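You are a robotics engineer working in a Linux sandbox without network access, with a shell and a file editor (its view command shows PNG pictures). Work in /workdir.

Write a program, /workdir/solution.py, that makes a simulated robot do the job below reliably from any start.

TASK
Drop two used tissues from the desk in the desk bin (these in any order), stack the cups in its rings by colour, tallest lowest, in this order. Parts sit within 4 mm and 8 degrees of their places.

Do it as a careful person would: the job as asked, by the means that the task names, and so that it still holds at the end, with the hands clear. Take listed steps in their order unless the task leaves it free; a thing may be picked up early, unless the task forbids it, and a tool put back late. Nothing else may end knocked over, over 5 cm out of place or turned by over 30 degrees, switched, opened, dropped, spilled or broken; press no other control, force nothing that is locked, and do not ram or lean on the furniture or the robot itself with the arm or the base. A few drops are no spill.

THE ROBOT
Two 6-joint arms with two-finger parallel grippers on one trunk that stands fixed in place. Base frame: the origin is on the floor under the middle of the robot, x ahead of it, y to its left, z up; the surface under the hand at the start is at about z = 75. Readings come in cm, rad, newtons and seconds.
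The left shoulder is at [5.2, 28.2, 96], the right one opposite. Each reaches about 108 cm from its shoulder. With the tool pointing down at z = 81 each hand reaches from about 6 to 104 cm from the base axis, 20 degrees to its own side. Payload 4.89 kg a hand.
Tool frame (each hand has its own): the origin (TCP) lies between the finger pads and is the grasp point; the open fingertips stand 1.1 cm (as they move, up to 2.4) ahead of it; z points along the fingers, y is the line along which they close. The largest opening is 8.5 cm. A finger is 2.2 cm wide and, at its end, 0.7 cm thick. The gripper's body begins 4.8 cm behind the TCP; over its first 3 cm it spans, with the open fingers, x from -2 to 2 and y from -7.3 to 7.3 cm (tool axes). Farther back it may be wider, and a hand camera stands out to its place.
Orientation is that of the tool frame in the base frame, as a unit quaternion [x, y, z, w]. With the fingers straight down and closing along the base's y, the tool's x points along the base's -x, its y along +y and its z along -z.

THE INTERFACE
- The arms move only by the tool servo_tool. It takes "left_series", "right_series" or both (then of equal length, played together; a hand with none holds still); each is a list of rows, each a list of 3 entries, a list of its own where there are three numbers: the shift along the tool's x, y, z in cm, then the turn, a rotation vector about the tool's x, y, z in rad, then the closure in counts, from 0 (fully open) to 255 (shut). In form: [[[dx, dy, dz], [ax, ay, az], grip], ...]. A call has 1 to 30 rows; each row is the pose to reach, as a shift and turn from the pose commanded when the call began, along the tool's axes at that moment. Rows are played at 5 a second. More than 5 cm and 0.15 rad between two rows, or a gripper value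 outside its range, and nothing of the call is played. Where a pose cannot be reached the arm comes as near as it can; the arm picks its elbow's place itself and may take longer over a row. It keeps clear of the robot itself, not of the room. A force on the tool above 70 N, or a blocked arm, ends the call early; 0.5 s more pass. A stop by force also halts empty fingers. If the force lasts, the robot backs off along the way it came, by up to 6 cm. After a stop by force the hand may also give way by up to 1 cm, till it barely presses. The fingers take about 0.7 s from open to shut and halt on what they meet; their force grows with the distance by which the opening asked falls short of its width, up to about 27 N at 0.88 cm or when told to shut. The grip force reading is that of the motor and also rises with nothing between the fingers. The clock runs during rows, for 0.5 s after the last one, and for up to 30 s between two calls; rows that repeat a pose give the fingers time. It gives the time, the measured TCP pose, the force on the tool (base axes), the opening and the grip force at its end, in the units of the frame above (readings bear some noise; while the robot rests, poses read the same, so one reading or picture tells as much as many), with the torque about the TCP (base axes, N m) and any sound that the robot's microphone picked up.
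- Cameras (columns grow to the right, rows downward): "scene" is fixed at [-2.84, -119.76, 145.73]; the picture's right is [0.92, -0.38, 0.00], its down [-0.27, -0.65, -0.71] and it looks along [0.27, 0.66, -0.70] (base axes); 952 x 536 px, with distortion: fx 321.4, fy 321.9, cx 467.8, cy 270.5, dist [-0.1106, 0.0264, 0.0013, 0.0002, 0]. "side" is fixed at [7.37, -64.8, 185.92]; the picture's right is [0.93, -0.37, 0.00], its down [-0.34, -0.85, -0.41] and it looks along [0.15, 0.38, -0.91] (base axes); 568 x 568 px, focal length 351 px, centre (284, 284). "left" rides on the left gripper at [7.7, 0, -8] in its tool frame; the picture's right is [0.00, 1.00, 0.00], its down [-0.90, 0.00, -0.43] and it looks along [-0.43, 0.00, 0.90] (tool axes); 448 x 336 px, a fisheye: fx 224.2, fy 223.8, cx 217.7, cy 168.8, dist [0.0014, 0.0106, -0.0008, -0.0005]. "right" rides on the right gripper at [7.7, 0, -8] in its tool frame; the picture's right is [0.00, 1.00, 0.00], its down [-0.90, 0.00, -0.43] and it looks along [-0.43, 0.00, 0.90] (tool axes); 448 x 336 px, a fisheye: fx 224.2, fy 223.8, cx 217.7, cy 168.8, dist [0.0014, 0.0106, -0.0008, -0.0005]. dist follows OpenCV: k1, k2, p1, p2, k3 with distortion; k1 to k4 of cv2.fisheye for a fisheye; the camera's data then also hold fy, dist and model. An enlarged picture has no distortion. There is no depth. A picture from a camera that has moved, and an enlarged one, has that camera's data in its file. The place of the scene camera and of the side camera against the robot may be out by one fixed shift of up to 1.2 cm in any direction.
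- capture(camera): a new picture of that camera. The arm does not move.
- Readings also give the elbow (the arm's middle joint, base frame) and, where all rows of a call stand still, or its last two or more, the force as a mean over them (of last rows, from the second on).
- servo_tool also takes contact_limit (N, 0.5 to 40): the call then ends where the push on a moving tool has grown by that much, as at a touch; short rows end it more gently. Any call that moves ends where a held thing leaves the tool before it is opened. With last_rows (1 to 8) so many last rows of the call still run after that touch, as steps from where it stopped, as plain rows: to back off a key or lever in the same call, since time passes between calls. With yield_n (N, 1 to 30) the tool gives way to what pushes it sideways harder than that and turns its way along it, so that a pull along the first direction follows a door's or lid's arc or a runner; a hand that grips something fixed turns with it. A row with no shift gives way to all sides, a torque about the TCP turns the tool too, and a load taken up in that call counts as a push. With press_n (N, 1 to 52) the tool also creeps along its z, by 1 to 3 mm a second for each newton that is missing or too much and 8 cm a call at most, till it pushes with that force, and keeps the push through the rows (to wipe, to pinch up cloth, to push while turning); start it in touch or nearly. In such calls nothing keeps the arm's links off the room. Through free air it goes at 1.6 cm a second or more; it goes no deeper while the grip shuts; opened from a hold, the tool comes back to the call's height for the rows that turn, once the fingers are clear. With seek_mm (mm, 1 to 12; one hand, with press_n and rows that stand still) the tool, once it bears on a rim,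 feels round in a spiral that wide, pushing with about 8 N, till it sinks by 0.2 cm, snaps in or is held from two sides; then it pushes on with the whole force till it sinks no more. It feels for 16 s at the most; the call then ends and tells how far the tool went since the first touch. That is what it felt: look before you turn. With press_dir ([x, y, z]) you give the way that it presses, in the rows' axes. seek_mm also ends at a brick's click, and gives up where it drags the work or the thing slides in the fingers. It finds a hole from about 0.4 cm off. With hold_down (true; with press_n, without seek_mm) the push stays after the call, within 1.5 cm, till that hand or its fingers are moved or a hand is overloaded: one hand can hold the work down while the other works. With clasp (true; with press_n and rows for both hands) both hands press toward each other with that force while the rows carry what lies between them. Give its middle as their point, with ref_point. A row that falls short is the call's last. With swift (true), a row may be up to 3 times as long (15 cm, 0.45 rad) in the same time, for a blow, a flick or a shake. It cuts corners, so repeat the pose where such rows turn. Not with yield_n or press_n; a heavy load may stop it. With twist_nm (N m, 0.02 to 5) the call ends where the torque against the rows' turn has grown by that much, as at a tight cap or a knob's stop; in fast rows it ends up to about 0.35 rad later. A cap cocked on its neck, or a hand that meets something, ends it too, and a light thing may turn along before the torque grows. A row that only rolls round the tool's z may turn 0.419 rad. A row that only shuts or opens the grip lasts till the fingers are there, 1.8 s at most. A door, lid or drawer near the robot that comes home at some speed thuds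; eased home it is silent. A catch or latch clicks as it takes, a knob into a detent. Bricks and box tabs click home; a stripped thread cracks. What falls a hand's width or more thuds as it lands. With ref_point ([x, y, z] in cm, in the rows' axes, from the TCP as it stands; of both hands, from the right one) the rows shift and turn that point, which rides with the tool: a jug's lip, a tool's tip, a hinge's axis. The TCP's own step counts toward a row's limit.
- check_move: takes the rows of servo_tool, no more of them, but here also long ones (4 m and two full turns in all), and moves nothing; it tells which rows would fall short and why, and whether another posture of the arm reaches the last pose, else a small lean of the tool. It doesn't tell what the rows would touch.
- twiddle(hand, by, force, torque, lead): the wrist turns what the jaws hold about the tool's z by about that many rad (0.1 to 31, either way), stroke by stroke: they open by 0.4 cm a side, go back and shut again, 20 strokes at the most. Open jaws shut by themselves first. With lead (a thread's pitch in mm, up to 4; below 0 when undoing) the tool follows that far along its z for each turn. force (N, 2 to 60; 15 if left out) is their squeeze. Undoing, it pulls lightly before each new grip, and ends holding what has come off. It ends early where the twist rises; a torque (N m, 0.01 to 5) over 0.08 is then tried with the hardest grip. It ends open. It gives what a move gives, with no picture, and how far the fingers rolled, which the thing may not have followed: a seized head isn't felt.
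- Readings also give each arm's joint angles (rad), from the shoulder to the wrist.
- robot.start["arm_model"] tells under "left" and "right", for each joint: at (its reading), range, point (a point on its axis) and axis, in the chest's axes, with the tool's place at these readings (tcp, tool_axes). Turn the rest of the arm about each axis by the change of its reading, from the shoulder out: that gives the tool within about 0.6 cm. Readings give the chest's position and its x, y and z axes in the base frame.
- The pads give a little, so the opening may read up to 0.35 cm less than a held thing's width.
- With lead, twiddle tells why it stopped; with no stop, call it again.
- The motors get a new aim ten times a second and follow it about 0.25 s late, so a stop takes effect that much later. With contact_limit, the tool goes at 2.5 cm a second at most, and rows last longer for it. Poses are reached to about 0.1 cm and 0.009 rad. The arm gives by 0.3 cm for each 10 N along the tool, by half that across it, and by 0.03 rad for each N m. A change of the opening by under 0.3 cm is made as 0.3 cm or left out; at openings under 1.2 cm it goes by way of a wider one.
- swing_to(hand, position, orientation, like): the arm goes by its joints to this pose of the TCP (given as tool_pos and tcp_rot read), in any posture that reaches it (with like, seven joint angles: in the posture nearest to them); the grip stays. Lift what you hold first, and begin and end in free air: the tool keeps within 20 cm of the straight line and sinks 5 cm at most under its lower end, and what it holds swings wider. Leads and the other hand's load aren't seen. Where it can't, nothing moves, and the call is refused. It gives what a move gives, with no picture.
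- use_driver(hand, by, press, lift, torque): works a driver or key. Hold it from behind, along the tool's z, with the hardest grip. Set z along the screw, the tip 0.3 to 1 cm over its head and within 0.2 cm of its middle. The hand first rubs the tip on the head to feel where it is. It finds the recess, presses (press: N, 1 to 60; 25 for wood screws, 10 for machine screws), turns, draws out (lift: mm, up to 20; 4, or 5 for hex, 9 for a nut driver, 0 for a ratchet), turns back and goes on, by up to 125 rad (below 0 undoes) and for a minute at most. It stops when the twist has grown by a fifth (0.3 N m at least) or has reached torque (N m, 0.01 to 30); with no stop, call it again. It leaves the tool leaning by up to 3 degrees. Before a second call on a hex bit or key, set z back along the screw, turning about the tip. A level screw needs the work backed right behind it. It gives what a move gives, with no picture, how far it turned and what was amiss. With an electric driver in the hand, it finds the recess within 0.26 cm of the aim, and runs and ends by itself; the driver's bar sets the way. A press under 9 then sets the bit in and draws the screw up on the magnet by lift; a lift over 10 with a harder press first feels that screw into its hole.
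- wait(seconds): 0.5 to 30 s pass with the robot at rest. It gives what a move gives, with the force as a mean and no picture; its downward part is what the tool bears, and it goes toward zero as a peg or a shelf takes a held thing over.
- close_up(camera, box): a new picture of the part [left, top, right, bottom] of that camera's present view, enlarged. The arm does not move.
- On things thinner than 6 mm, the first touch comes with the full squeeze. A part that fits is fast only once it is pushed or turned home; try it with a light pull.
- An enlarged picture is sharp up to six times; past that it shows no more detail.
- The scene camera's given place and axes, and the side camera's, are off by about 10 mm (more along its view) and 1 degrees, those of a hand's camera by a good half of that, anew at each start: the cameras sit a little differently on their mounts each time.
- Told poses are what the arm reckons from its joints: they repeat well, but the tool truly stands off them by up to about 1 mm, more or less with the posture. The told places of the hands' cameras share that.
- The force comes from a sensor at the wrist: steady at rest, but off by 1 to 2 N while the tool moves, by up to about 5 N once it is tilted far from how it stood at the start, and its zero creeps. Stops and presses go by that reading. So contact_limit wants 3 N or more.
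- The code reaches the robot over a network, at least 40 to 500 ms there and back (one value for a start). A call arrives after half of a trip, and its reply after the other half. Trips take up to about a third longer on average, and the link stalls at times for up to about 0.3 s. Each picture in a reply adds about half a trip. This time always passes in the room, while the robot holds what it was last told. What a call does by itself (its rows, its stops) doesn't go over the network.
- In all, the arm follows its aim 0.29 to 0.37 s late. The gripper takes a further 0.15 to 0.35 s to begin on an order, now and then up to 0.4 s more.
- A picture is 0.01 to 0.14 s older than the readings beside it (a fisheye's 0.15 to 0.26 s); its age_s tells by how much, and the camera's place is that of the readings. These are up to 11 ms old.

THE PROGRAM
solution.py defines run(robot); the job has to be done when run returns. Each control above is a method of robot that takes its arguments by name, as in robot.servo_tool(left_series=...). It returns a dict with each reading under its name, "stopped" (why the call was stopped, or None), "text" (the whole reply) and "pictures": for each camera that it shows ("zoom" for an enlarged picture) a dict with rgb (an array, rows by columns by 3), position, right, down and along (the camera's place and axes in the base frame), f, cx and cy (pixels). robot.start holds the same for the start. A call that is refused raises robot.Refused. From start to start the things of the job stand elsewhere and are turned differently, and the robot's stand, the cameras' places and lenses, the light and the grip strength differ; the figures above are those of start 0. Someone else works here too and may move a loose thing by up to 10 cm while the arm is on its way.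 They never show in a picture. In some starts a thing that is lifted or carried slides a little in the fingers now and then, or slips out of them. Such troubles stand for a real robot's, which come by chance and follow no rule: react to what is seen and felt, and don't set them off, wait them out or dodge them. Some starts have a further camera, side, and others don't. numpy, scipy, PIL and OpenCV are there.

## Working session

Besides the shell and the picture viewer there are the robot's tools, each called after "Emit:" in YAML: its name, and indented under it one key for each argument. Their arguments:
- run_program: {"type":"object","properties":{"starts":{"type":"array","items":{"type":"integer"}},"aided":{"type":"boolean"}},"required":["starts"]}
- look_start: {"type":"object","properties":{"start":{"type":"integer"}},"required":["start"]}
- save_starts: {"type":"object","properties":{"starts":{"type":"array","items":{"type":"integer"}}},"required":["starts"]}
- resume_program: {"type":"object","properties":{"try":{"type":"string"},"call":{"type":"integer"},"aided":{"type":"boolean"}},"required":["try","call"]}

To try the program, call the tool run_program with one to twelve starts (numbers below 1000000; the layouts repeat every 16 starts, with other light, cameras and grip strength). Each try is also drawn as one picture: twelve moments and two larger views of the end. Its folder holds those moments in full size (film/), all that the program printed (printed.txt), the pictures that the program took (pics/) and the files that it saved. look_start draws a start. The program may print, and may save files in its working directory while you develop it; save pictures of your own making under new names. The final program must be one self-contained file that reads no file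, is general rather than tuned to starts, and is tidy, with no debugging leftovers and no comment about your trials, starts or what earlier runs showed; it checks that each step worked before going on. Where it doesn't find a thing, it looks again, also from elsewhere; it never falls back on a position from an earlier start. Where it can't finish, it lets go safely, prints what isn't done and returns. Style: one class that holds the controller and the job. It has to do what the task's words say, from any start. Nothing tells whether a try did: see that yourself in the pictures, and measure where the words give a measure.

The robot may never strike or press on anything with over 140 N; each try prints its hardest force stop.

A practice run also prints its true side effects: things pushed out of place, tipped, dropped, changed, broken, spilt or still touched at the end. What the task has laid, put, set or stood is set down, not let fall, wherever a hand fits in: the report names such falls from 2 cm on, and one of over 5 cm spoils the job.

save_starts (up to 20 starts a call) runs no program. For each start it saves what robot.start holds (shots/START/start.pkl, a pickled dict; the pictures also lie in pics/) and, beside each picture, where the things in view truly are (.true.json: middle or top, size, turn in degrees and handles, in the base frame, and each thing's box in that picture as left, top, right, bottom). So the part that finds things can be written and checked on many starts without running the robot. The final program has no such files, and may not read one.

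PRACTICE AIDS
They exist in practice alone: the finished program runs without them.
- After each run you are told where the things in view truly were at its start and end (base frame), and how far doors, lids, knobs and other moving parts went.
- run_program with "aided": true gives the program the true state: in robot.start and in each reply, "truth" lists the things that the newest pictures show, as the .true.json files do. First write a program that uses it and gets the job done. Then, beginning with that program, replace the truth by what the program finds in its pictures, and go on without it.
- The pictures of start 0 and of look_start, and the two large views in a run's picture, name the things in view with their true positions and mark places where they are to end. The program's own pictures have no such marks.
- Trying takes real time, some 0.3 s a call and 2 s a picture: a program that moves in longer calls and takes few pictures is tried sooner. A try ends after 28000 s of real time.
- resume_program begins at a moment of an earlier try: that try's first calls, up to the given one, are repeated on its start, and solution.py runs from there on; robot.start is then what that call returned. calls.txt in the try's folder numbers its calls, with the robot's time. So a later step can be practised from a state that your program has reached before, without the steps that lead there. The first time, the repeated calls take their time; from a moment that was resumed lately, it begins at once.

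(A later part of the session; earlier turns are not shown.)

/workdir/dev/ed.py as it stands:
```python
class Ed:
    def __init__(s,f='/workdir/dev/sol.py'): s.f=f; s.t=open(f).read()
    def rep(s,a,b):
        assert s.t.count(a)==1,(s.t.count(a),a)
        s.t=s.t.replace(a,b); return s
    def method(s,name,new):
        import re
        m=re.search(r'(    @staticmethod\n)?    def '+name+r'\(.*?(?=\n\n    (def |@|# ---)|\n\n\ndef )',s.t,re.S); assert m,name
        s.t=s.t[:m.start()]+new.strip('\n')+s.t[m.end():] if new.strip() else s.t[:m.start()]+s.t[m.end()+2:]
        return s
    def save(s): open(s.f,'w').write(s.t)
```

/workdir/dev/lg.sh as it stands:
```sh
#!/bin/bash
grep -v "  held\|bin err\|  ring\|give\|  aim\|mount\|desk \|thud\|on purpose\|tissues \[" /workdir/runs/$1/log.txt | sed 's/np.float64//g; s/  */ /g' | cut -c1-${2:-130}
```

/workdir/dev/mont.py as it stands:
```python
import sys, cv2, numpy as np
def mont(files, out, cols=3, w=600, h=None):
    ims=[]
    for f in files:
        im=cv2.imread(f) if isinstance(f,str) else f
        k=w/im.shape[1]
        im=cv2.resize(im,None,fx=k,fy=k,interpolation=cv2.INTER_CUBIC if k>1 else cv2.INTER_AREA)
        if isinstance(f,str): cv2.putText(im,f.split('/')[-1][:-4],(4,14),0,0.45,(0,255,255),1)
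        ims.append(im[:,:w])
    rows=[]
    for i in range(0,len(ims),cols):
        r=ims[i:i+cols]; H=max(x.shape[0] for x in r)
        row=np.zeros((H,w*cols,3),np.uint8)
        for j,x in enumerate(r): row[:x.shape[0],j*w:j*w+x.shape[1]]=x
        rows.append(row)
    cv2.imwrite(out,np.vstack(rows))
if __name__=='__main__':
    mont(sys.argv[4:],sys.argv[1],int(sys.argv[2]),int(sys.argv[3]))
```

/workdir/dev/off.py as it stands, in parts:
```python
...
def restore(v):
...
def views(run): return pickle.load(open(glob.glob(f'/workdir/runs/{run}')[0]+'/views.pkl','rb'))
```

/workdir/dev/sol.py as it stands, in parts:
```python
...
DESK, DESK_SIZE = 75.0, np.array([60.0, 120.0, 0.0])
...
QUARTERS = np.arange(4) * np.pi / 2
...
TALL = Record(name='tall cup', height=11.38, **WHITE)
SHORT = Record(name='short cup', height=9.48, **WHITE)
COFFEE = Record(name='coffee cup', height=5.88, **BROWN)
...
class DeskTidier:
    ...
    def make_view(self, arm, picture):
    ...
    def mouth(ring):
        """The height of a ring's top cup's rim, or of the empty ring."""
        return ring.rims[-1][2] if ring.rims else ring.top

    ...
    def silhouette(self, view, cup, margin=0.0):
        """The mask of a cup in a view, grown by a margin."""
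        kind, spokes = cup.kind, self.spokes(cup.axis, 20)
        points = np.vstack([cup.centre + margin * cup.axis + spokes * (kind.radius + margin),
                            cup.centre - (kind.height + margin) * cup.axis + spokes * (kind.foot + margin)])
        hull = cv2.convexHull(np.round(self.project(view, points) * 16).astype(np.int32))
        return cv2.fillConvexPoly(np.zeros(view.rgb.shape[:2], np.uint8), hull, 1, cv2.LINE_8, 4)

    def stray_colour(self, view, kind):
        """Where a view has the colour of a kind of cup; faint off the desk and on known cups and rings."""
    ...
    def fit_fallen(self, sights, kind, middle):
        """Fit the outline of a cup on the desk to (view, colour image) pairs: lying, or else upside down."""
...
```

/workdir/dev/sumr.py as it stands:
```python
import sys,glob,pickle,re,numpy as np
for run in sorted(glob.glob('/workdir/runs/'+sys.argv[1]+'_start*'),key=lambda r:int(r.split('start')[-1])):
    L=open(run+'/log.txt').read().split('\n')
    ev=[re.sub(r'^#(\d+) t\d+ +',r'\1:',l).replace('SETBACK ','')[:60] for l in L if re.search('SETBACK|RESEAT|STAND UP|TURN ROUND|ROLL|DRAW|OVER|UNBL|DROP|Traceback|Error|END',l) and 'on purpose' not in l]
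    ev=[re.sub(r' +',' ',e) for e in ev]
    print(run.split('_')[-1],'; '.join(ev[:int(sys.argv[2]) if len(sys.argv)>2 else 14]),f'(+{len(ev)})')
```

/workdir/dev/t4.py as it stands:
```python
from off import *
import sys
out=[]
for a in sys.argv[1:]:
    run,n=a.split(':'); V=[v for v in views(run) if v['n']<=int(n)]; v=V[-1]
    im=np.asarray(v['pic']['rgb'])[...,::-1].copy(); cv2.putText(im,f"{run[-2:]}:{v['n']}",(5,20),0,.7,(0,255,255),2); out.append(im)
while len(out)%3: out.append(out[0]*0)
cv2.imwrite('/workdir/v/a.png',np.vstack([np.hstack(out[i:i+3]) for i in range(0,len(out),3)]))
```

Emit:
run_program:
  starts: [51,52,53,54,55,56]
  aided: true

```text
start 51: the program ran to its end; ended at 472 s after 314 calls; force stops 0; side effects: none; picture: runs/036_start51/film.png
truly, at the start (base frame, cm): used tissue middle [32.7, 31.7, 76.1], its own corners [[24.5, 39.5, 75.0], [28.7, 29.7, 76.5], [39.0, 24.8, 78.5], [37.4, 34.9, 78.4]], 69% lying open; desk bin middle [40.0, 7.9, 79.9], turned 88.0 degrees; used tissue middle [34.0, 49.4, 76.1], its own corners [[28.3, 53.0, 79.3], [28.0, 42.5, 75.2], [41.3, 43.8, 78.4], [41.3, 57.1, 75.0]], 75% lying open; tall used paper cup middle [41.4, -16.4, 80.8], turned 55.0 degrees; short used paper cup middle [28.6, -28.5, 79.8], turned -74.0 degrees; used coffee cup middle [30.6, -17.6, 78.0], turned -96.0 degrees; used coffee cup middle [45.5, -27.1, 78.0], turned -76.0 degrees; used coffee cup middle [37.0, -40.8, 78.0], turned -93.0 degrees; bottle cap middle [70.5, -28.7, 94.0], turned -90.0 degrees; drinking bottle middle [70.5, -28.5, 84.5], turned -90.0 degrees; forward arrow key middle [72.1, -7.0, 76.6], slid to -0.0 (shut 0.0, open 0.1); down arrow key middle [72.1, -5.1, 76.6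], slid to -0.0 (shut 0.0, open 0.1); up arrow key middle [72.1, -3.3, 76.6], slid to -0.0 (shut 0.0, open 0.1); back arrow key middle [72.0, -1.3, 76.6], slid to -0.0 (shut 0.0, open 0.1); second shift key middle [73.9, -4.0, 76.6], slid to -0.0 (shut 0.0, open 0.1); second alt key middle [72.0, 0.7, 76.6], slid to -0.0 (shut 0.0, open 0.1)
truly, at the end (base frame, cm): used tissue middle [32.7, 31.7, 76.1], its own corners [[24.5, 39.5, 75.0], [28.7, 29.7, 76.5], [38.9, 24.8, 78.5], [37.3, 34.9, 78.4]], 69% lying open; desk bin middle [40.0, 7.9, 79.9], turned 88.0 degrees; used tissue middle [34.0, 49.4, 76.1], its own corners [[28.3, 53.0, 79.3], [28.0, 42.5, 75.2], [41.3, 43.8, 78.4], [41.3, 57.1, 75.0]], 75% lying open; tall used paper cup middle [35.3, 19.2, 81.7], turned 128.0 degrees; short used paper cup middle [35.2, 19.2, 85.3], turned -74.0 degrees; used coffee cup middle [45.5, 18.6, 79.2], turned -144.0 degrees; used coffee cup middle [45.5, 18.6, 81.4], turned -9.0 degrees; used coffee cup middle [45.4, 18.6, 83.6], turned -9.0 degrees; large notebook cover middle [54.1, 26.9, 75.8], turned to 1.9 degrees (shut 0.0, open 175.0); large notebook middle [52.9, 26.5, 75.3], turned -108.0 degrees; click pad middle [66.8, 7.3, 76.6], slid to -0.0 (shut 0.0, open 0.1); fn key middle [71.8, 18.1, 76.6], slid to -0.0 (shut 0.0, open 0.1); ctrl key middle [71.8, 20.1, 76.6], slid to -0.0 (shut 0.0, open 0.1); lock key middle [71.8, 16.2, 76.6], slid to -0.0 (shut 0.0, open 0.1); alt key middle [71.8, 14.3, 76.6], slid to -0.0 (shut 0.0, open 0.1); earbud case lid middle [71.4, 28.0, 77.1], turned to -0.0 degrees (shut 0.0, open 105.0)
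truly, parts that move: forward arrow key slides from 0 (shut) to 1 (open) mm: -0 at the start, -0 to -0 on the way, -0 at the end; down arrow key slides from 0 (shut) to 1 (open) mm: -0 at the start, -0 to -0 on the way, -0 at the end; up arrow key slides from 0 (shut) to 1 (open) mm: -0 at the start, -0 to -0 on the way, -0 at the end; back arrow key slides from 0 (shut) to 1 (open) mm: -0 at the start, -0 to -0 on the way, -0 at the end; second shift key slides from 0 (shut) to 1 (open) mm: -0 at the start, -0 to -0 on the way, -0 at the end; second alt key slides from 0 (shut) to 1 (open) mm: -0 at the start, -0 to -0 on the way, -0 at the end; click pad slides from 0 (shut) to 1 (open) mm: -0 at the start, -0 to -0 on the way, -0 at the end; large notebook cover turns from 0 (shut) to 175 (open) degrees: 2 at the start, 1.9 to 2 on the way, 1.9 at the end
Done.

start 52: the program ran to its end; ended at 1101 s after 1928 calls; force stops 0; side effects: none; picture: runs/036_start52/film.png
truly, at the start (base frame, cm): used tissue middle [44.0, 44.4, 76.1], its own corners [[38.3, 48.0, 79.3], [38.0, 37.5, 75.2], [51.3, 38.8, 78.4], [51.3, 52.1, 75.0]], 75% lying open; desk bin middle [52.7, 1.0, 79.6], turned -22.0 degrees; used tissue middle [42.9, 26.3, 76.1], its own corners [[34.7, 34.1, 75.0], [38.8, 24.2, 77.0], [49.5, 19.6, 78.5], [47.5, 29.7, 78.3]], 69% lying open; tall used paper cup middle [57.1, -20.6, 80.8], turned 174.0 degrees; short used paper cup middle [41.5, -33.4, 79.8], turned 150.0 degrees; used coffee cup middle [43.9, -21.2, 78.0], turned -69.0 degrees; used coffee cup middle [54.9, -36.7, 78.0], turned -93.0 degrees; used coffee cup middle [44.8, -45.3, 78.0], turned -70.0 degrees; bottle cap middle [80.5, -33.7, 94.0],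 turned -90.0 degrees; drinking bottle middle [80.5, -33.5, 84.5], turned -90.0 degrees; charging plug middle [61.5, -41.9, 75.4], turned 90.0 degrees; large notebook middle [67.5, 22.1, 75.2], turned -118.0 degrees; large notebook cover middle [68.7, 22.3, 75.5], turned to -0.0 degrees (shut 0.0, open 175.0); second shift key middle [83.9, -9.0, 76.6], slid to -0.0 (shut 0.0, open 0.1); enter key middle [85.6, -9.4, 76.6], slid to -0.0 (shut 0.0, open 0.1); click pad middle [76.8, 2.3, 76.6], slid to -0.0 (shut 0.0, open 0.1)
truly, at the end (base frame, cm): used tissue middle [44.0, 44.4, 76.1], its own corners [[38.3, 47.9, 79.3], [37.9, 37.5, 75.2], [51.3, 38.8, 78.4], [51.3, 52.1, 75.0]], 75% lying open; desk bin middle [52.7, 1.0, 79.6], turned -22.0 degrees; used tissue middle [42.9, 26.3, 76.1], its own corners [[34.7, 34.1, 75.0], [38.8, 24.2, 77.0], [49.5, 19.6, 78.5], [47.5, 29.7, 78.3]], 69% lying open; tall used paper cup middle [65.9, -0.4, 82.1], turned 154.0 degrees; short used paper cup middle [41.5, -33.4, 79.8], turned 150.0 degrees; used coffee cup middle [43.9, -21.2, 78.0], turned -69.0 degrees; used coffee cup middle [54.9, -36.7, 78.0], turned -93.0 degrees; used coffee cup middle [44.8, -45.3, 78.0], turned -70.0 degrees; large notebook cover middle [68.7, 22.3, 75.5], turned to -0.0 degrees (shut 0.0, open 175.0)
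truly, parts that move: large notebook cover turns from 0 (shut) to 175 (open) degrees: -0 at the start, -0 to -0 on the way, -0 at the end; second shift key slides from 0 (shut) to 1 (open) mm: -0 at the start, -0 to -0 on the way, -0 at the end; enter key slides from 0 (shut) to 1 (open) mm: -0 at the start, -0 to -0 on the way, -0 at the end; click pad slides from 0 (shut) to 1 (open) mm: -0 at the start, -0 to -0 on the way, -0 at the end; backspace key slides from 0 (shut) to 1 (open) mm: -0 at the start, -0 to -0 on the way, -0 at the end; forward arrow key slides from 0 (shut) to 1 (open) mm: -0 at the start, -0 to -0 on the way, -0 at the end; space key slides from 0 (shut) to 1 (open) mm: -0 at the start, -0 to -0 on the way, -0 at the end; shift key slides from 0 (shut) to 1 (open) mm: -0 at the start, -0 to -0 on the way, -0 at the end
CRASH

start 53: the program ran to its end; ended at 541 s after 351 calls; force stops 0; side effects: none; picture: runs/036_start53/film.png
truly, at the start (base frame, cm): used tissue middle [41.9, 42.6, 76.2], its own corners [[33.9, 50.5, 75.0], [38.1, 40.7, 76.5], [46.4, 37.5, 78.3], [46.6, 45.4, 78.2]], 66% lying open; desk bin middle [50.2, 21.2, 79.8], turned 115.0 degrees; used tissue middle [44.0, 59.4, 76.1], its own corners [[38.3, 63.0, 79.3], [37.9, 52.5, 75.2], [51.3, 53.8, 78.4], [51.3, 67.1, 75.0]], 75% lying open; tall used paper cup middle [51.9, -10.0, 80.8], turned -5.0 degrees; short used paper cup middle [39.1, -17.1, 79.8], turned -71.0 degrees; used coffee cup middle [42.2, -4.7, 78.0], turned -106.0 degrees; used coffee cup middle [55.3, -23.0, 78.0], turned -76.0 degrees; used coffee cup middle [42.8, -32.6, 78.0], turned -94.0 degrees; large notebook cover middle [68.7, 37.3, 75.5], turned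 to -0.0 degrees (shut 0.0, open 175.0); bottle cap middle [80.5, -18.7, 94.0], turned -90.0 degrees; wet wipe middle [82.8, 56.1, 80.4], its own corners [[76.5, 51.7, 80.3], [75.7, 58.7, 80.7], [89.2, 60.1, 80.7], [89.9, 53.1, 80.3]], 36% lying open; wipes lid middle [82.2, 62.0, 82.5], turned to 170.0 degrees (shut 0.0, open 150.0); earbud case lid middle [81.4, 38.0, 77.1], turned to -0.0 degrees (shut 0.0, open 105.0); wet wipes pack middle [82.8, 56.2, 78.5], turned -84.0 degrees; small notebook cover middle [81.3, 53.3, 75.4], turned to -0.0 degrees (shut 0.0, open 175.0); small notebook middle [81.3, 53.3, 75.2], turned 39.0 degrees
truly, at the end (base frame, cm): used tissue middle [41.9, 42.6, 76.2], its own corners [[33.9, 50.5, 75.0], [38.1, 40.7, 76.5], [46.4, 37.5, 78.3], [46.6, 45.4, 78.2]], 66% lying open; desk bin middle [50.2, 21.2, 79.8], turned 115.0 degrees; used tissue middle [44.0, 59.4, 76.1], its own corners [[38.3, 63.0, 79.3], [37.9, 52.5, 75.2], [51.3, 53.8, 78.4], [51.3, 67.1, 75.0]], 75% lying open; tall used paper cup middle [41.0, 29.0, 81.6], turned -29.0 degrees; short used paper cup middle [40.9, 29.0, 85.2], turned -74.0 degrees; used coffee cup middle [50.3, 33.3, 79.0], turned -159.0 degrees; used coffee cup middle [50.2, 33.3, 81.2], turned -114.0 degrees; used coffee cup middle [50.2, 33.3, 83.3], turned -114.0 degrees; large notebook cover middle [68.7, 37.3, 75.5], turned to -0.0 degrees (shut 0.0, open 175.0); click pad middle [76.8, 17.4, 76.6], slid to -0.0 (shut 0.0, open 0.1); earbud case lid middle [81.4, 38.0, 77.1], turned to -0.0 degrees (shut 0.0, open 105.0); ctrl key middle [81.8, 30.2, 76.6], slid to -0.0 (shut 0.0, open 0.1); fn key middle [81.8, 28.1, 76.6], slid to -0.0 (shut 0.0, open 0.1); lock key middle [81.8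, 26.2, 76.6], slid to -0.0 (shut 0.0, open 0.1); alt key middle [81.8, 24.3, 76.6], slid to -0.0 (shut 0.0, open 0.1); earbud case middle [81.5, 38.0, 75.7], turned -78.0 degrees
truly, parts that move: large notebook cover turns from 0 (shut) to 175 (open) degrees: -0 at the start, -0 to -0 on the way, -0 at the end; wipes lid turns from 0 (shut) to 150 (open) degrees: 170 at the start, 170 to 170 on the way, 170 at the end; earbud case lid turns from 0 (shut) to 105 (open) degrees: -0 at the start, -0 to -0 on the way, -0 at the end; small notebook cover turns from 0 (shut) to 175 (open) degrees: -0 at the start, -0 to -0 on the way, -0 at the end; forward arrow key slides from 0 (shut) to 1 (open) mm: -0 at the start, -0 to -0 on the way, -0 at the end; down arrow key slides from 0 (shut) to 1 (open) mm: -0 at the start, -0 to -0 on the way, -0 at the end; click pad slides from 0 (shut) to 1 (open) mm: -0 at the start, -0 to -0 on the way, -0 at the end; fn key slides from 0 (shut) to 1 (open) mm: -0 at the start, -0 to -0 on the way, -0 at the end
Done.

start 54: the program ran to its end; ended at 799 s after 477 calls; force stops 0; side effects: none; picture: runs/036_start54/film.png
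truly, at the start (base frame, cm): used tissue middle [32.9, 36.3, 76.1], its own corners [[24.7, 44.1, 75.0], [28.8, 34.2, 77.0], [39.5, 29.6, 78.5], [37.5, 39.7, 78.3]], 69% lying open; desk bin middle [35.4, 5.6, 79.6], turned 175.0 degrees; used tissue middle [34.0, 54.4, 76.1], its own corners [[28.3, 58.0, 79.3], [27.9, 47.5, 75.2], [41.3, 48.8, 78.4], [41.3, 62.1, 75.0]], 75% lying open; tall used paper cup middle [44.9, -14.4, 80.8], turned -63.0 degrees; short used paper cup middle [26.1, -26.8, 79.8], turned -74.0 degrees; used coffee cup middle [28.8, -14.1, 78.0], turned -115.0 degrees; used coffee cup middle [43.7, -24.9, 78.0], turned -98.0 degrees; used coffee cup middle [32.3, -37.0, 78.0], turned -74.0 degrees; bottle cap middle [70.5, -23.7, 94.0], turned -90.0 degrees; large notebook cover middle [58.7, 32.3, 75.5], turned to -0.0 degrees (shut 0.0, open 175.0); large notebook middle [57.4, 32.2, 75.2], turned -118.0 degrees; wet wipe middle [72.8, 51.1, 80.4], its own corners [[66.5, 46.7, 80.3], [65.7, 53.7, 80.7], [79.2, 55.1, 80.7], [79.9, 48.1, 80.3]], 36% lying open; earbud case lid middle [71.4, 33.0, 77.1], turned to -0.0 degrees (shut 0.0, open 105.0); wipes lid middle [72.2, 57.0, 82.5], turned to 170.0 degrees (shut 0.0, open 150.0); earbud case middle [71.5, 33.0, 75.7], turned -78.0 degrees; wet wipes pack middle [72.8, 51.2, 78.5], turned -84.0 degrees
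truly, at the end (base frame, cm): used tissue middle [32.9, 36.3, 76.1], its own corners [[24.7, 44.1, 75.0], [28.8, 34.2, 77.0], [39.5, 29.6, 78.5], [37.5, 39.7, 78.3]], 69% lying open; desk bin middle [35.4, 5.6, 79.6], turned 175.0 degrees; used tissue middle [34.0, 54.4, 76.1], its own corners [[28.3, 58.0, 79.3], [27.9, 47.5, 75.2], [41.3, 48.8, 78.4], [41.3, 62.1, 75.0]], 75% lying open; tall used paper cup middle [23.9, 1.5, 81.6], turned -83.0 degrees; short used paper cup middle [23.9, 1.5, 85.2], turned -61.0 degrees; used coffee cup middle [35.4, 11.6, 79.2], turned 4.0 degrees; used coffee cup middle [43.7, -24.9, 78.0], turned -98.0 degrees; used coffee cup middle [32.3, -37.0, 78.0], turned -74.0 degrees
truly, parts that move: large notebook cover turns from 0 (shut) to 175 (open) degrees: -0 at the start, -0 to -0 on the way, -0 at the end; earbud case lid turns from 0 (shut) to 105 (open) degrees: -0 at the start, -0 to -0 on the way, -0 at the end; wipes lid turns from 0 (shut) to 150 (open) degrees: 170 at the start, 170 to 170 on the way, 170 at the end; forward arrow key slides from 0 (shut) to 1 (open) mm: -0 at the start, -0 to -0 on the way, -0 at the end; down arrow key slides from 0 (shut) to 1 (open) mm: -0 at the start, -0 to -0 on the way, -0 at the end; end key slides from 0 (shut) to 1 (open) mm: -0 at the start, -0 to -0 on the way, -0 at the end; up arrow key slides from 0 (shut) to 1 (open) mm: -0 at the start, -0 to -0 on the way, -0 at the end; second shift key slides from 0 (shut) to 1 (open) mm: -0 at the start, -0 to -0 on the way, -0 at the end
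Not done: the brown ring holds 0 of its 3 cups.

start 55: the program ran to its end; ended at 526 s after 283 calls; force stops 0; side effects: none; picture: runs/036_start55/film.png
truly, at the start (base frame, cm): used tissue middle [37.4, 32.5, 76.1], its own corners [[29.2, 40.3, 75.0], [33.3, 30.7, 76.4], [42.7, 26.1, 78.4], [41.7, 35.1, 77.8]], 67% lying open; desk bin middle [43.9, 13.7, 79.9], turned 176.0 degrees; used tissue middle [39.0, 49.4, 76.1], its own corners [[33.3, 53.0, 79.3], [32.9, 42.5, 75.2], [46.3, 43.8, 78.4], [46.3, 57.1, 75.0]], 75% lying open; tall used paper cup middle [53.1, -15.5, 80.8], turned -54.0 degrees; short used paper cup middle [31.8, -28.1, 79.8], turned 7.0 degrees; used coffee cup middle [39.6, -14.5, 78.0], turned -84.0 degrees; used coffee cup middle [47.9, -27.8, 78.0], turned -109.0 degrees; used coffee cup middle [44.6, -40.1, 78.0], turned -122.0 degrees; bottle cap middle [75.5, -28.7, 94.0], turned -90.0 degrees; wipes lid middle [77.2, 52.0, 82.5], turned to 170.0 degrees (shut 0.0, open 150.0); wet wipe middle [77.8, 46.1, 80.4], its own corners [[71.5, 41.7, 80.3], [70.7, 48.7, 80.7], [84.2, 50.1, 80.7], [84.9, 43.1, 80.3]], 36% lying open; large notebook cover middle [61.6, 27.3, 75.7], turned to 1.1 degrees (shut 0.0, open 175.0); earbud case lid middle [76.4, 28.0, 77.1], turned to -0.0 degrees (shut 0.0, open 105.0); wet wipes pack middle [77.8, 46.2, 78.5], turned -84.0 degrees; drinking bottle middle [75.5, -28.5, 84.5], turned -90.0 degrees; small notebook cover middle [76.3, 43.3, 75.4], turned to -0.0 degrees (shut 0.0, open 175.0)
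truly, at the end (base frame, cm): used tissue middle [37.4, 32.5, 76.1], its own corners [[29.2, 40.3, 75.0], [33.3, 30.7, 76.4], [42.7, 26.1, 78.4], [41.7, 35.1, 77.8]], 67% lying open; desk bin middle [43.9, 13.7, 79.9], turned 176.0 degrees; used tissue middle [39.0, 49.4, 76.1], its own corners [[33.3, 53.0, 79.3], [32.9, 42.5, 75.2], [46.3, 43.8, 78.4], [46.3, 57.1, 75.0]], 75% lying open; tall used paper cup middle [32.4, 9.4, 81.6], turned -53.0 degrees; short used paper cup middle [32.4, 9.4, 85.2], turned -8.0 degrees; used coffee cup middle [33.4, 19.3, 78.9], turned -58.0 degrees; used coffee cup middle [33.4, 19.3, 81.3], turned -63.0 degrees; used coffee cup middle [33.3, 19.3, 83.5], turned -62.0 degrees
truly, parts that move: wipes lid turns from 0 (shut) to 150 (open) degrees: 170 at the start, 170 to 170 on the way, 170 at the end; large notebook cover turns from 0 (shut) to 175 (open) degrees: 1.1 at the start, 1.1 to 1.1 on the way, 1.1 at the end; earbud case lid turns from 0 (shut) to 105 (open) degrees: -0 at the start, -0 to -0 on the way, -0 at the end; small notebook cover turns from 0 (shut) to 175 (open) degrees: -0 at the start, -0 to -0 on the way, -0 at the end; second shift key slides from 0 (shut) to 1 (open) mm: -0 at the start, -0 to -0 on the way, -0 at the end; back arrow key slides from 0 (shut) to 1 (open) mm: -0 at the start, -0 to -0 on the way, -0 at the end; forward arrow key slides from 0 (shut) to 1 (open) mm: -0 at the start, -0 to -0 on the way, -0 at the end; down arrow key slides from 0 (shut) to 1 (open) mm: -0 at the start, -0 to -0 on the way, -0 at the end
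Done.

start 56: the program ran to its end; ended at 531 s after 306 calls; force stops 0; side effects: none; picture: runs/036_start56/film.png
truly, at the start (base frame, cm): used tissue middle [37.2, 32.3, 76.3], its own corners [[29.2, 40.3, 75.0], [33.2, 30.5, 76.3], [42.0, 26.9, 78.9], [41.9, 35.3, 78.3]], 67% lying open; desk bin middle [43.3, 10.6, 79.8], turned 55.0 degrees; used tissue middle [39.0, 49.4, 76.1], its own corners [[33.3, 53.0, 79.3], [33.0, 42.5, 75.2], [46.3, 43.8, 78.4], [46.3, 57.1, 75.0]], 75% lying open; tall used paper cup middle [50.9, -18.5, 80.8], turned 83.0 degrees; short used paper cup middle [32.4, -28.2, 79.8], turned 122.0 degrees; used coffee cup middle [31.9, -13.3, 78.0], turned -91.0 degrees; used coffee cup middle [51.9, -29.0, 78.0], turned -95.0 degrees; used coffee cup middle [42.3, -41.7, 78.0], turned -102.0 degrees; bottle cap middle [75.5, -28.7, 94.0], turned -90.0 degrees; drinking bottle middle [75.5, -28.5, 84.5], turned -90.0 degrees; charging plug middle [56.5, -36.9, 75.4], turned 90.0 degrees; up arrow key middle [77.1, -3.3, 76.6], slid to -0.0 (shut 0.0, open 0.1); wipes lid middle [77.2, 52.0, 82.5], turned to 170.0 degrees (shut 0.0, open 150.0); back arrow key middle [77.0, -1.3, 76.6], slid to -0.0 (shut 0.0, open 0.1); second shift key middle [78.9, -4.0, 76.6], slid to -0.0 (shut 0.0, open 0.1); wet wipe middle [77.8, 46.1, 80.4], its own corners [[71.5, 41.7, 80.3], [70.8, 48.7, 80.7], [84.2, 50.1, 80.7], [84.9, 43.1, 80.3]], 36% lying open
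truly, at the end (base frame, cm): used tissue middle [37.2, 32.3, 76.3], its own corners [[29.2, 40.3, 75.0], [33.2, 30.6, 76.3], [42.0, 26.8, 78.9], [41.9, 35.3, 78.3]], 67% lying open; desk bin middle [43.3, 10.6, 79.8], turned 55.0 degrees; used tissue middle [39.0, 49.4, 76.1], its own corners [[33.3, 53.0, 79.3], [33.0, 42.5, 75.2], [46.3, 43.8, 78.4], [46.3, 57.1, 75.0]], 75% lying open; tall used paper cup middle [45.6, 22.5, 81.8], turned 107.0 degrees; short used paper cup middle [45.6, 22.5, 85.4], turned 129.0 degrees; used coffee cup middle [53.7, 16.6, 79.1], turned -54.0 degrees; used coffee cup middle [53.7, 16.6, 81.2], turned -76.0 degrees; used coffee cup middle [53.7, 16.6, 83.5], turned -76.0 degrees; click pad middle [71.8, 7.3, 76.6], slid to -0.0 (shut 0.0, open 0.1); large notebook cover middle [63.8, 27.3, 75.5], turned to -0.0 degrees (shut 0.0, open 175.0); fn key middle [76.8, 18.1, 76.6], slid to -0.0 (shut 0.0, open 0.1); ctrl key middle [76.8, 20.1, 76.6], slid to -0.0 (shut 0.0, open 0.1); shift key middle [78.6, 19.2, 76.6], slid to -0.0 (shut 0.0, open 0.1); earbud case lid middle [76.4, 28.0, 77.1], turned to -0.0 degrees (shut 0.0, open 105.0); space key middle [76.9, 7.5, 76.6], slid to -0.0 (shut 0.0, open 0.1); caps key middle [80.4, 19.7, 76.6], slid to -0.0 (shut 0.0, open 0.1)
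truly, parts that move: up arrow key slides from 0 (shut) to 1 (open) mm: -0 at the start, -0 to -0 on the way, -0 at the end; wipes lid turns from 0 (shut) to 150 (open) degrees: 170 at the start, 170 to 170 on the way, 170 at the end; back arrow key slides from 0 (shut) to 1 (open) mm: -0 at the start, -0 to -0 on the way, -0 at the end; second shift key slides from 0 (shut) to 1 (open) mm: -0 at the start, -0 to -0 on the way, -0 at the end; enter key slides from 0 (shut) to 1 (open) mm: -0 at the start, -0 to -0 on the way, -0 at the end; click pad slides from 0 (shut) to 1 (open) mm: -0 at the start, -0 to -0 on the way, -0 at the end; large notebook cover turns from 0 (shut) to 175 (open) degrees: -0 at the start, -0 to -0 on the way, -0 at the end; earbud case lid turns from 0 (shut) to 105 (open) degrees: -0 at the start, -0 to -0 on the way, -0 at the end
Done.
```

```bash
cd /workdir/dev; python3 sumr.py 036 18; bash lg.sh 036_start52 150 | head -30
```

```text
start51 80:RESEAT white [-0.04 -0.01 0.47]; 124:DROP coffee cup [ 47.53 -16.18 83.33] 7 23; 127:the coffee cup slipped out of the fingers; 182:DROP coffee cup [54.47 -2.78 84.06] 11 23; 185:the coffee cup slipped out of the fingers; 240:DROP coffee cup [54.47 -9.01 84.09] 15 23; 243:the coffee cup slipped out of the fingers; 281:RESEAT brown [-0.16 -0.02 0.22]; 314:END cpu 28 (+9)
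start52 40:DROP tall cup [62.19 -5.03 95.11] 11 18; 42:the tall cup slipped out of the fingers; 52:UNBLOCK white; 194:STAND UP [ 61.98 -22.95]; 211:the tall cup slipped out of the fingers; 222:UNBLOCK white; 355:STAND UP [ 61.98 -22.95]; 358:TURN ROUND [ 61.98 -22.95]; 364:ROLL FREE; 788:there is no room to get at the fallen tall cup; 797:UNBLOCK white; 939:STAND UP [ 60.98 -22.95]; 942:TURN ROUND [ 60.98 -22.95]; 948:ROLL FREE; 1372:there is no room to get at the fallen tall cup; 1381:UNBLOCK white; 1494:STAND UP [ 61.48 -23.45]; 1497:TURN ROUND [ 61.48 -23.45] (+23)
start53 41:DROP tall cup [51.5 -1.54 95.09] 6 23; 44:the tall cup slipped out of the fingers; 129:DROP coffee cup [38.48 9.32 88.39] 7 23; 132:the coffee cup slipped out of the fingers; 152:the coffee cup is no longer where it was; 209:DROP coffee cup [41.4 -2.95 83.36] 10 23; 212:the coffee cup slipped out of the fingers; 274:the coffee cup slipped out of the fingers; 315:RESEAT brown [-0.05 0.02 0.21]; 351:END cpu 31 (+10)
start54 40:DROP tall cup [ 37.67 -10.83 93.09] 5 18; 42:the tall cup slipped out of the fingers; 96:DROP short cup [32.66 -8.33 95.15] 15 23; 99:the short cup slipped out of the fingers; 136:RESEAT white [0.04 0.05 0.44]; 159:RESEAT white [ 0.04 -0.02 0.38]; 199:DROP coffee cup [26.49 4.57 97.75] 12 19; 201:the coffee cup slipped out of the fingers; 223:STAND UP [ 46.5 -38.49]; 223:TURN OVER; 223:there is no room to take the upturned coffee cup; 244:STAND UP [ 46. -38.49]; 244:TURN OVER; 244:there is no room to take the upturned coffee cup; 265:STAND UP [ 53.5 -15.49]; 265:TURN OVER; 265:there is no room to take the upturned coffee cup; 286:STAND UP [ 46. -38.49] (+48)
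start55 67:DROP short cup [32.48 -2.68 93.89] 15 23; 70:the short cup slipped out of the fingers; 152:DROP coffee cup [ 39.58 -12.7 83.32] 7 23; 155:the coffee cup slipped out of the fingers; 211:DROP coffee cup [ 34.75 -20.52 83.29] 9 23; 214:the coffee cup slipped out of the fingers; 252:RESEAT brown [-0.03 -0.03 0.29]; 283:END cpu 27 (+8)
start56 79:RESEAT white [-0. -0.09 0.56]; 119:DROP coffee cup [55.99 -3.04 83.31] 12 23; 122:the coffee cup slipped out of the fingers; 177:DROP coffee cup [ 56.5 -10.35 83.31] 8 23; 180:the coffee cup slipped out of the fingers; 235:DROP coffee cup [ 53.88 -17.26 83.36] 11 23; 238:the coffee cup slipped out of the fingers; 275:RESEAT brown [-0.03 0.04 0.18]; 306:END cpu 29 (+9)
#26 t43 pose [ 57.2 -20.7 85.9] [3. 0. 0.] gap 3.91
#34 t54 TAKE tall cup [ 57.28 -20.65 86.51]
#40 t59 pose [64.9 1.6 86.6] [-1. -0. 0.] gap 2.18
#40 t59 DROP tall cup [62.19 -5.03 95.11] 11 18
#42 t64 SETBACK the tall cup slipped out of the fingers
#52 t78 UNBLOCK white
 # 59 t 91.5 ['right hand out of reach, approached as far as the arm can: row 6 (row 6: joint 3 at its en']
 # 60 t 92.4 ['right hand out of reach, approached as far as the arm can: row 1 (row 1: joint 3 at its en']
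#63 t95 lying None
#65 t104 spot coffee cup [] [([65.9, -0.4, 82.1], 85)]
#65 t104 spot tall cup [([72.6, -48.0], 0.53)] [([65.9, -0.4, 82.1], 85)]
#73 t118 lying None
#75 t128 spot coffee cup [] [([65.9, -0.4, 82.1], 85)]
#75 t128 spot tall cup [([69.9, 13.0], 0.46)] [([65.9, -0.4, 82.1], 85)]
 # 76 t 132.9 ['right hand out of reach, approached as far as the arm can: row 18 (row 18: joint 3 at its ']
 # 77 t 133.8 ['right hand out of reach, approached as far as the arm can: row 1 (row 1: joint 3 at its en']
#86 t140 lying None
#88 t149 spot tall cup [([70.0, 8.4], 0.49)] [([65.9, -0.4, 82.1], 85)]
 # 89 t 153.4 ['right hand out of reach, approached as far as the arm can: row 15 (row 15: joint 3 at its ']
 # 90 t 154.3 ['right hand out of reach, approached as far as the arm can: row 1 (row 1: joint 3 at its en']
 # 92 t 155.7 ['right hand out of reach, approached as far as the arm can: row 2 (row 2: joint 3 at its en']
 # 93 t 156.7 ['right hand out of reach, approached as far as the arm can: row 1 (row 1: joint 3 at its en']
#99 t161 lying None
#101 t171 spot tall cup [([72.5, -17.7], 0.59)] [([65.9, -0.4, 82.1], 85)]
 # 106 t 181.8 ['right hand out of reach, approached as far as the arm can: row 7 (row 7: joint 3 at its en']
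 # 107 t 182.7 ['right hand out of reach, approached as far as the arm can: row 1 (row 1: joint 3 at its en']
#110 t186 lying None
#112 t195 spot tall cup [([65.3, 16.6], 0.51)] [([65.9, -0.4, 82.1], 85)]
 # 113 t 199.7 ['right hand out of reach, approached as far as the arm can: row 14 (row 14: joint 3 at its ']
 # 114 t 200.5 ['right hand out of reach, approached as far as the arm can: row 1 (row 1: joint 3 at its en']
```

```bash
cd /workdir/dev; bash lg.sh 036_start52 150 | grep -v "out of reach" | sed -n '22,42p'; python3 t4.py 036_start52:54 036_start52:63 036_start52:205 036_start52:230 036_start54:216 036_start54:223
```

```text
#136 t234 lying None
#145 t250 lying None
#156 t265 lying None
#158 t274 spot tall cup [([72.0, 50.6], 0.64), ([69.4, 24.6], 0.61), ([47.4, 43.4], 0.61), ([65.2, 17.4], 0.58)] [([65.9, -0.4, 82.1], 85)]
#170 t284 lying None
#181 t297 lying None
#192 t311 lying [48.91 43.42 78.21] head 254 tilt 84 0.62 err [-16.99 43.82 -3.89] 85
#194 t319 spot tall cup [([69.3, 23.9], 0.62), ([48.3, 42.6], 0.61), ([65.9, 17.4], 0.56), ([48.0, 22.9], 0.49)] [([65.9, -0.4, 82.1], 85)]
#194 t319 STAND UP [ 61.98 -22.95]
#195 t319 pose [47.5 38.4 78.7] [ 74. 0. -26.] gap 8.81
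#203 t333 TAKE tall cup [47.35 37.98 78.78]
#211 t343 SETBACK the tall cup slipped out of the fingers
#222 t359 UNBLOCK white
#233 t376 lying None
#235 t385 spot tall cup [([71.7, -2.1], 0.51)] [([65.9, -0.4, 82.1], 85)]
#244 t398 lying None
#246 t408 spot tall cup [([70.3, 12.8], 0.52)] [([65.9, -0.4, 82.1], 85)]
#257 t420 lying None
#259 t429 spot tall cup [([66.4, 15.1], 0.55)] [([65.9, -0.4, 82.1], 85)]
#270 t441 lying None
#272 t451 spot tall cup [([73.1, -17.7], 0.68)] [([65.9, -0.4, 82.1], 85)]
```

View /workdir/v/a.png

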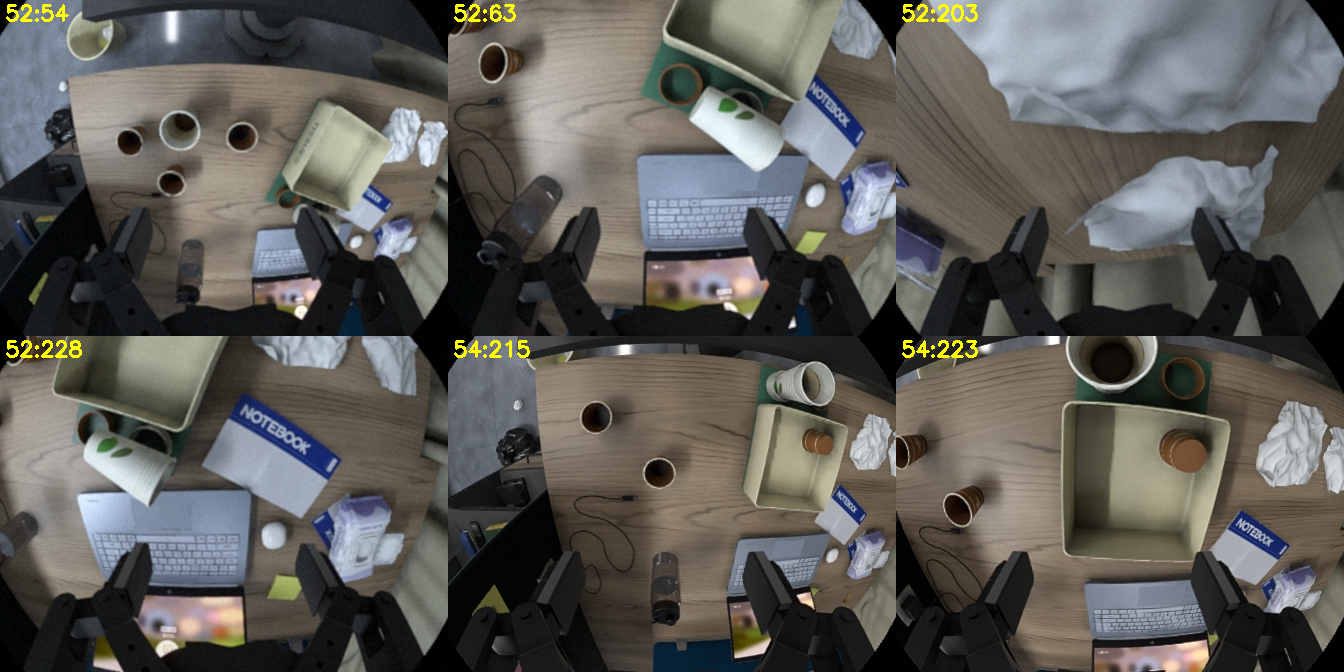

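```bash
cd /workdir/dev; cat > e.py <<'E'
from ed import Ed
e=Ed()
e.method('fit_fallen','''    def fit_fallen(self, sights, kind, middle):
        """Fit the outline of a cup to (view, colour image) pairs: lying on the desk, or upside down on it.

        With several views, it may also lie on top of something at any slant.
        """
        def cup_at(xy, heading, tilt=np.arctan2(kind.height, kind.radius + 0.1 - kind.foot), rise=0.0):
            axis = np.array([np.sin(tilt) * np.cos(heading), np.sin(tilt) * np.sin(heading), np.cos(tilt)])
            centre = np.r_[xy + axis[:2] * kind.height / 2, DESK + (kind.radius + 0.1) * np.sin(tilt) + rise]
            return Record(kind=kind, axis=axis, centre=centre, middle=xy, heading=heading, fallen=True)

        def lying(x):
            return cup_at(x[:2], x[2] / 5)

        def upturned(x):
            return cup_at(x[:2], np.arctan2(x[3], x[2]), np.pi - min(np.hypot(*x[2:]) / 10, 0.45))

        def propped(x):
            return cup_at(x[:2], x[2] / 5, np.pi / 2 + np.clip(x[3] / 7, -0.6, 0.6), np.clip(x[4], 0, 9))

        def contrast(cup):
            masks = [[self.silhouette(view, cup, margin) for margin in (0.05, 1.0)] for view, _ in sights]
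            return np.mean([cv2.mean(image, inner)[0] - cv2.mean(image, outer - inner)[0]
                            for (_, image), (inner, outer) in zip(sights, masks)])

        guesses = [(lying, [5 * heading]) for heading in QUARTERS] + [(upturned, [0, 0])]
        guesses += [(propped, [5 * heading, 0, 3]) for heading in QUARTERS if sights[1:]]
        fits = []
        for model, rest in guesses:
            x = np.r_[middle, rest]
            for size in (1.5, 0.5):
                simplex = x + np.vstack([0 * x, size * np.eye(len(x))])
                x = minimize(lambda x: -contrast(model(x)), x, method='Nelder-Mead',
                             options=dict(initial_simplex=simplex, xatol=size / 10, fatol=0.01)).x
            fits.append(Record(support=contrast(model(x)) - 0.05 * (model is propped), **vars(model(x))))
        return max(fits, key=lambda fit: fit.support)
''')
e.rep("""                  for ring in self.rings for top in [self.mouth(ring)]]""",
"""                  for ring in self.rings for top in [self.mouth(ring)]
                  if ring.rims or (ring.colour == kind.colour and not ring.blocked)]""")
e.save()
E
python3 e.py; cat > t7.py <<'E'
from off import *
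import sys
# every 4-view examine in the given runs: fit vs truth
for run in sys.argv[1:]:
    run,*only=run.split(':')
    V=views(run); E=[v for v in V if v['by']==['examine']]
    L=open(glob.glob(f'/workdir/runs/{run}')[0]+'/log.txt').read().split('\n')
    import re
    for l in L:
        m=re.match(r'#(\d+) t\d+ +lying',l)
        if not m or (only and m[1] not in only): continue
        n=int(m[1]); W=[v for v in E if v['n']<=n][-4:]
        J,_=restore(W[-1]); ws=[J.make_view(J.right,v['pic']) for v in W]
        T=[t for v in W for t in v['truth'] if 'cup' in t['name'] and t['tilt']>20]
        if not T: continue
        t=T[0]; kind=TALL if 'tall' in t['name'] else SHORT if 'short' in t['name'] else COFFEE
        mid=ws[0].place[:2]; t0=time.time()
        c=J.fit_fallen([(w,J.stray_colour(w,kind)) for w in ws],kind,mid); m_=c.centre-c.axis*kind.height/2
        print(run,n,kind.name,'at',mid.round(),'err',m_-t['centre'],'head',round(np.degrees(c.heading)%360),'tilt',round(np.degrees(np.arccos(c.axis[2]))),t['tilt'],round(c.support,2),f'{time.time()-t0:.0f}s','| was',l[-22:])
E
python3 t7.py 036_start52:63:73:86:99:110:233 036_start54:223 035_start46 035_start48 034_start41
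```

```text
036_start52 63 tall cup at [65.  2.] err [0.02 0.03 1.07] head 58 tilt 98 85 0.63 1s | was #63 t95   lying None
036_start52 73 tall cup at [ 73. -45.] err [  6.75 -44.32  -3.89] head 0 tilt 84 85 0.0 1s | was #73 t118   lying None
036_start52 86 tall cup at [67. 10.] err [ 2.2  16.85  3.44] head 62 tilt 120 85 0.59 1s | was #86 t140   lying None
036_start52 99 tall cup at [70.  8.] err [0.34 0.87 2.31] head 248 tilt 124 85 0.53 2s | was #99 t161   lying None
036_start52 110 tall cup at [ 73. -18.] err [ 10.65 -25.57  -3.89] head 304 tilt 84 85 0.18 1s | was #110 t186   lying None
036_start52 233 tall cup at [65.  2.] err [ 0.09 -0.14  0.8 ] head 62 tilt 71 85 0.66 1s | was #233 t376   lying None
036_start54 223 coffee cup at [35. 12.] err [-0.37 -0.07 -0.93] head 202 tilt 174 180 0.79 1s | was -0.36 -0.06 -0.9 ] 180
035_start46 109 short cup at [ 47. -13.] err [-0.07  0.11  0.1 ] head 84 tilt 83 84 0.85 1s | was [-0.08  0.07  0.1 ] 84
035_start46 144 short cup at [ 59. -18.] err [-0.15 -0.03  0.1 ] head 151 tilt 83 84 0.82 1s | was [-0.14  0.02  0.1 ] 84
035_start48 65 tall cup at [69.  9.] err [-0.46  0.71  2.98] head 98 tilt 154 91 0.62 1s | was [ 0.07 -0.16 -0.59] 91
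035_start48 110 tall cup at [ 65. -27.] err [ 0.07 -0.22  0.11] head 305 tilt 84 85 0.89 1s | was [ 0.06 -0.24  0.11] 85
035_start48 145 tall cup at [ 58. -45.] err [-0.01 -0.06  0.01] head 226 tilt 84 86 0.86 1s | was [-0.01 -0.08  0.01] 86
034_start41 11 short cup at [ 59. -19.] err [0.04 0.04 0.1 ] head 92 tilt 83 84 0.85 1s | was rr [0.05 0.04 0.1 ] 84
```

```bash
cd /workdir/dev; cat > t8.py <<'E'
from off import *
rows=[]
for run,n in (('036_start52',63),('035_start48',65)):
    V=views(run); W=[v for v in V if v['by']==['examine'] and v['n']<=n][-4:]
    J,_=restore(W[-1]); ws=[J.make_view(J.right,v['pic']) for v in W]
    rows.append(np.hstack([cv2.resize(w.rgb[...,::-1].astype(np.uint8),None,fx=.75,fy=.75) for w in ws]))
    rows.append(np.hstack([cv2.resize(np.dstack([(J.stray_colour(w,TALL)*255).astype(np.uint8)]*3),None,fx=.75,fy=.75) for w in ws]))
cv2.imwrite('/workdir/v/a.png',np.vstack(rows))
E
python3 t8.py; bash lg.sh 035_start48 170 | grep -v "out of reach" | sed -n '4,16p'
```

```text
#40 t63 DROP tall cup [64.93 -5.18 91.29] 11 16
#42 t68 SETBACK the tall cup slipped out of the fingers
#54 t87 spot tall cup [([70.5, 10.7], 0.61)] [([70.0, 4.1, 78.8], 91)]
#65 t101 lying [70.07 3.94 78.21] head 104 tilt 84 0.74 err [ 0.07 -0.16 -0.59] 91
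#65 t101 STAND UP [ 62.96 -23.01]
#66 t101 pose [68.8 9. 78.7] [-76. 0. -34.] gap 0.28
#74 t120 TAKE tall cup [68.74 9.56 78.75]
#83 t135 pose [ 63.2 -23.4 85.3] [-59. -13. 53.] gap 3.57
 # 87 t 145.0 ['stopped in row 7 (right hand): the held thing left the tool; the commanded pose is now the']
#102 t170 spot tall cup [([64.9, -27.0], 0.67), ([71.5, -5.0], 0.47)] [([66.0, -24.3, 78.1], 85)]
#110 t184 lying [ 66.06 -24.54 78.21] head 306 tilt 84 0.89 err [ 0.06 -0.24 0.11] 85
#110 t184 STAND UP [ 57.96 -47.01]
#110 t184 TURN ROUND [ 57.96 -47.01]
```

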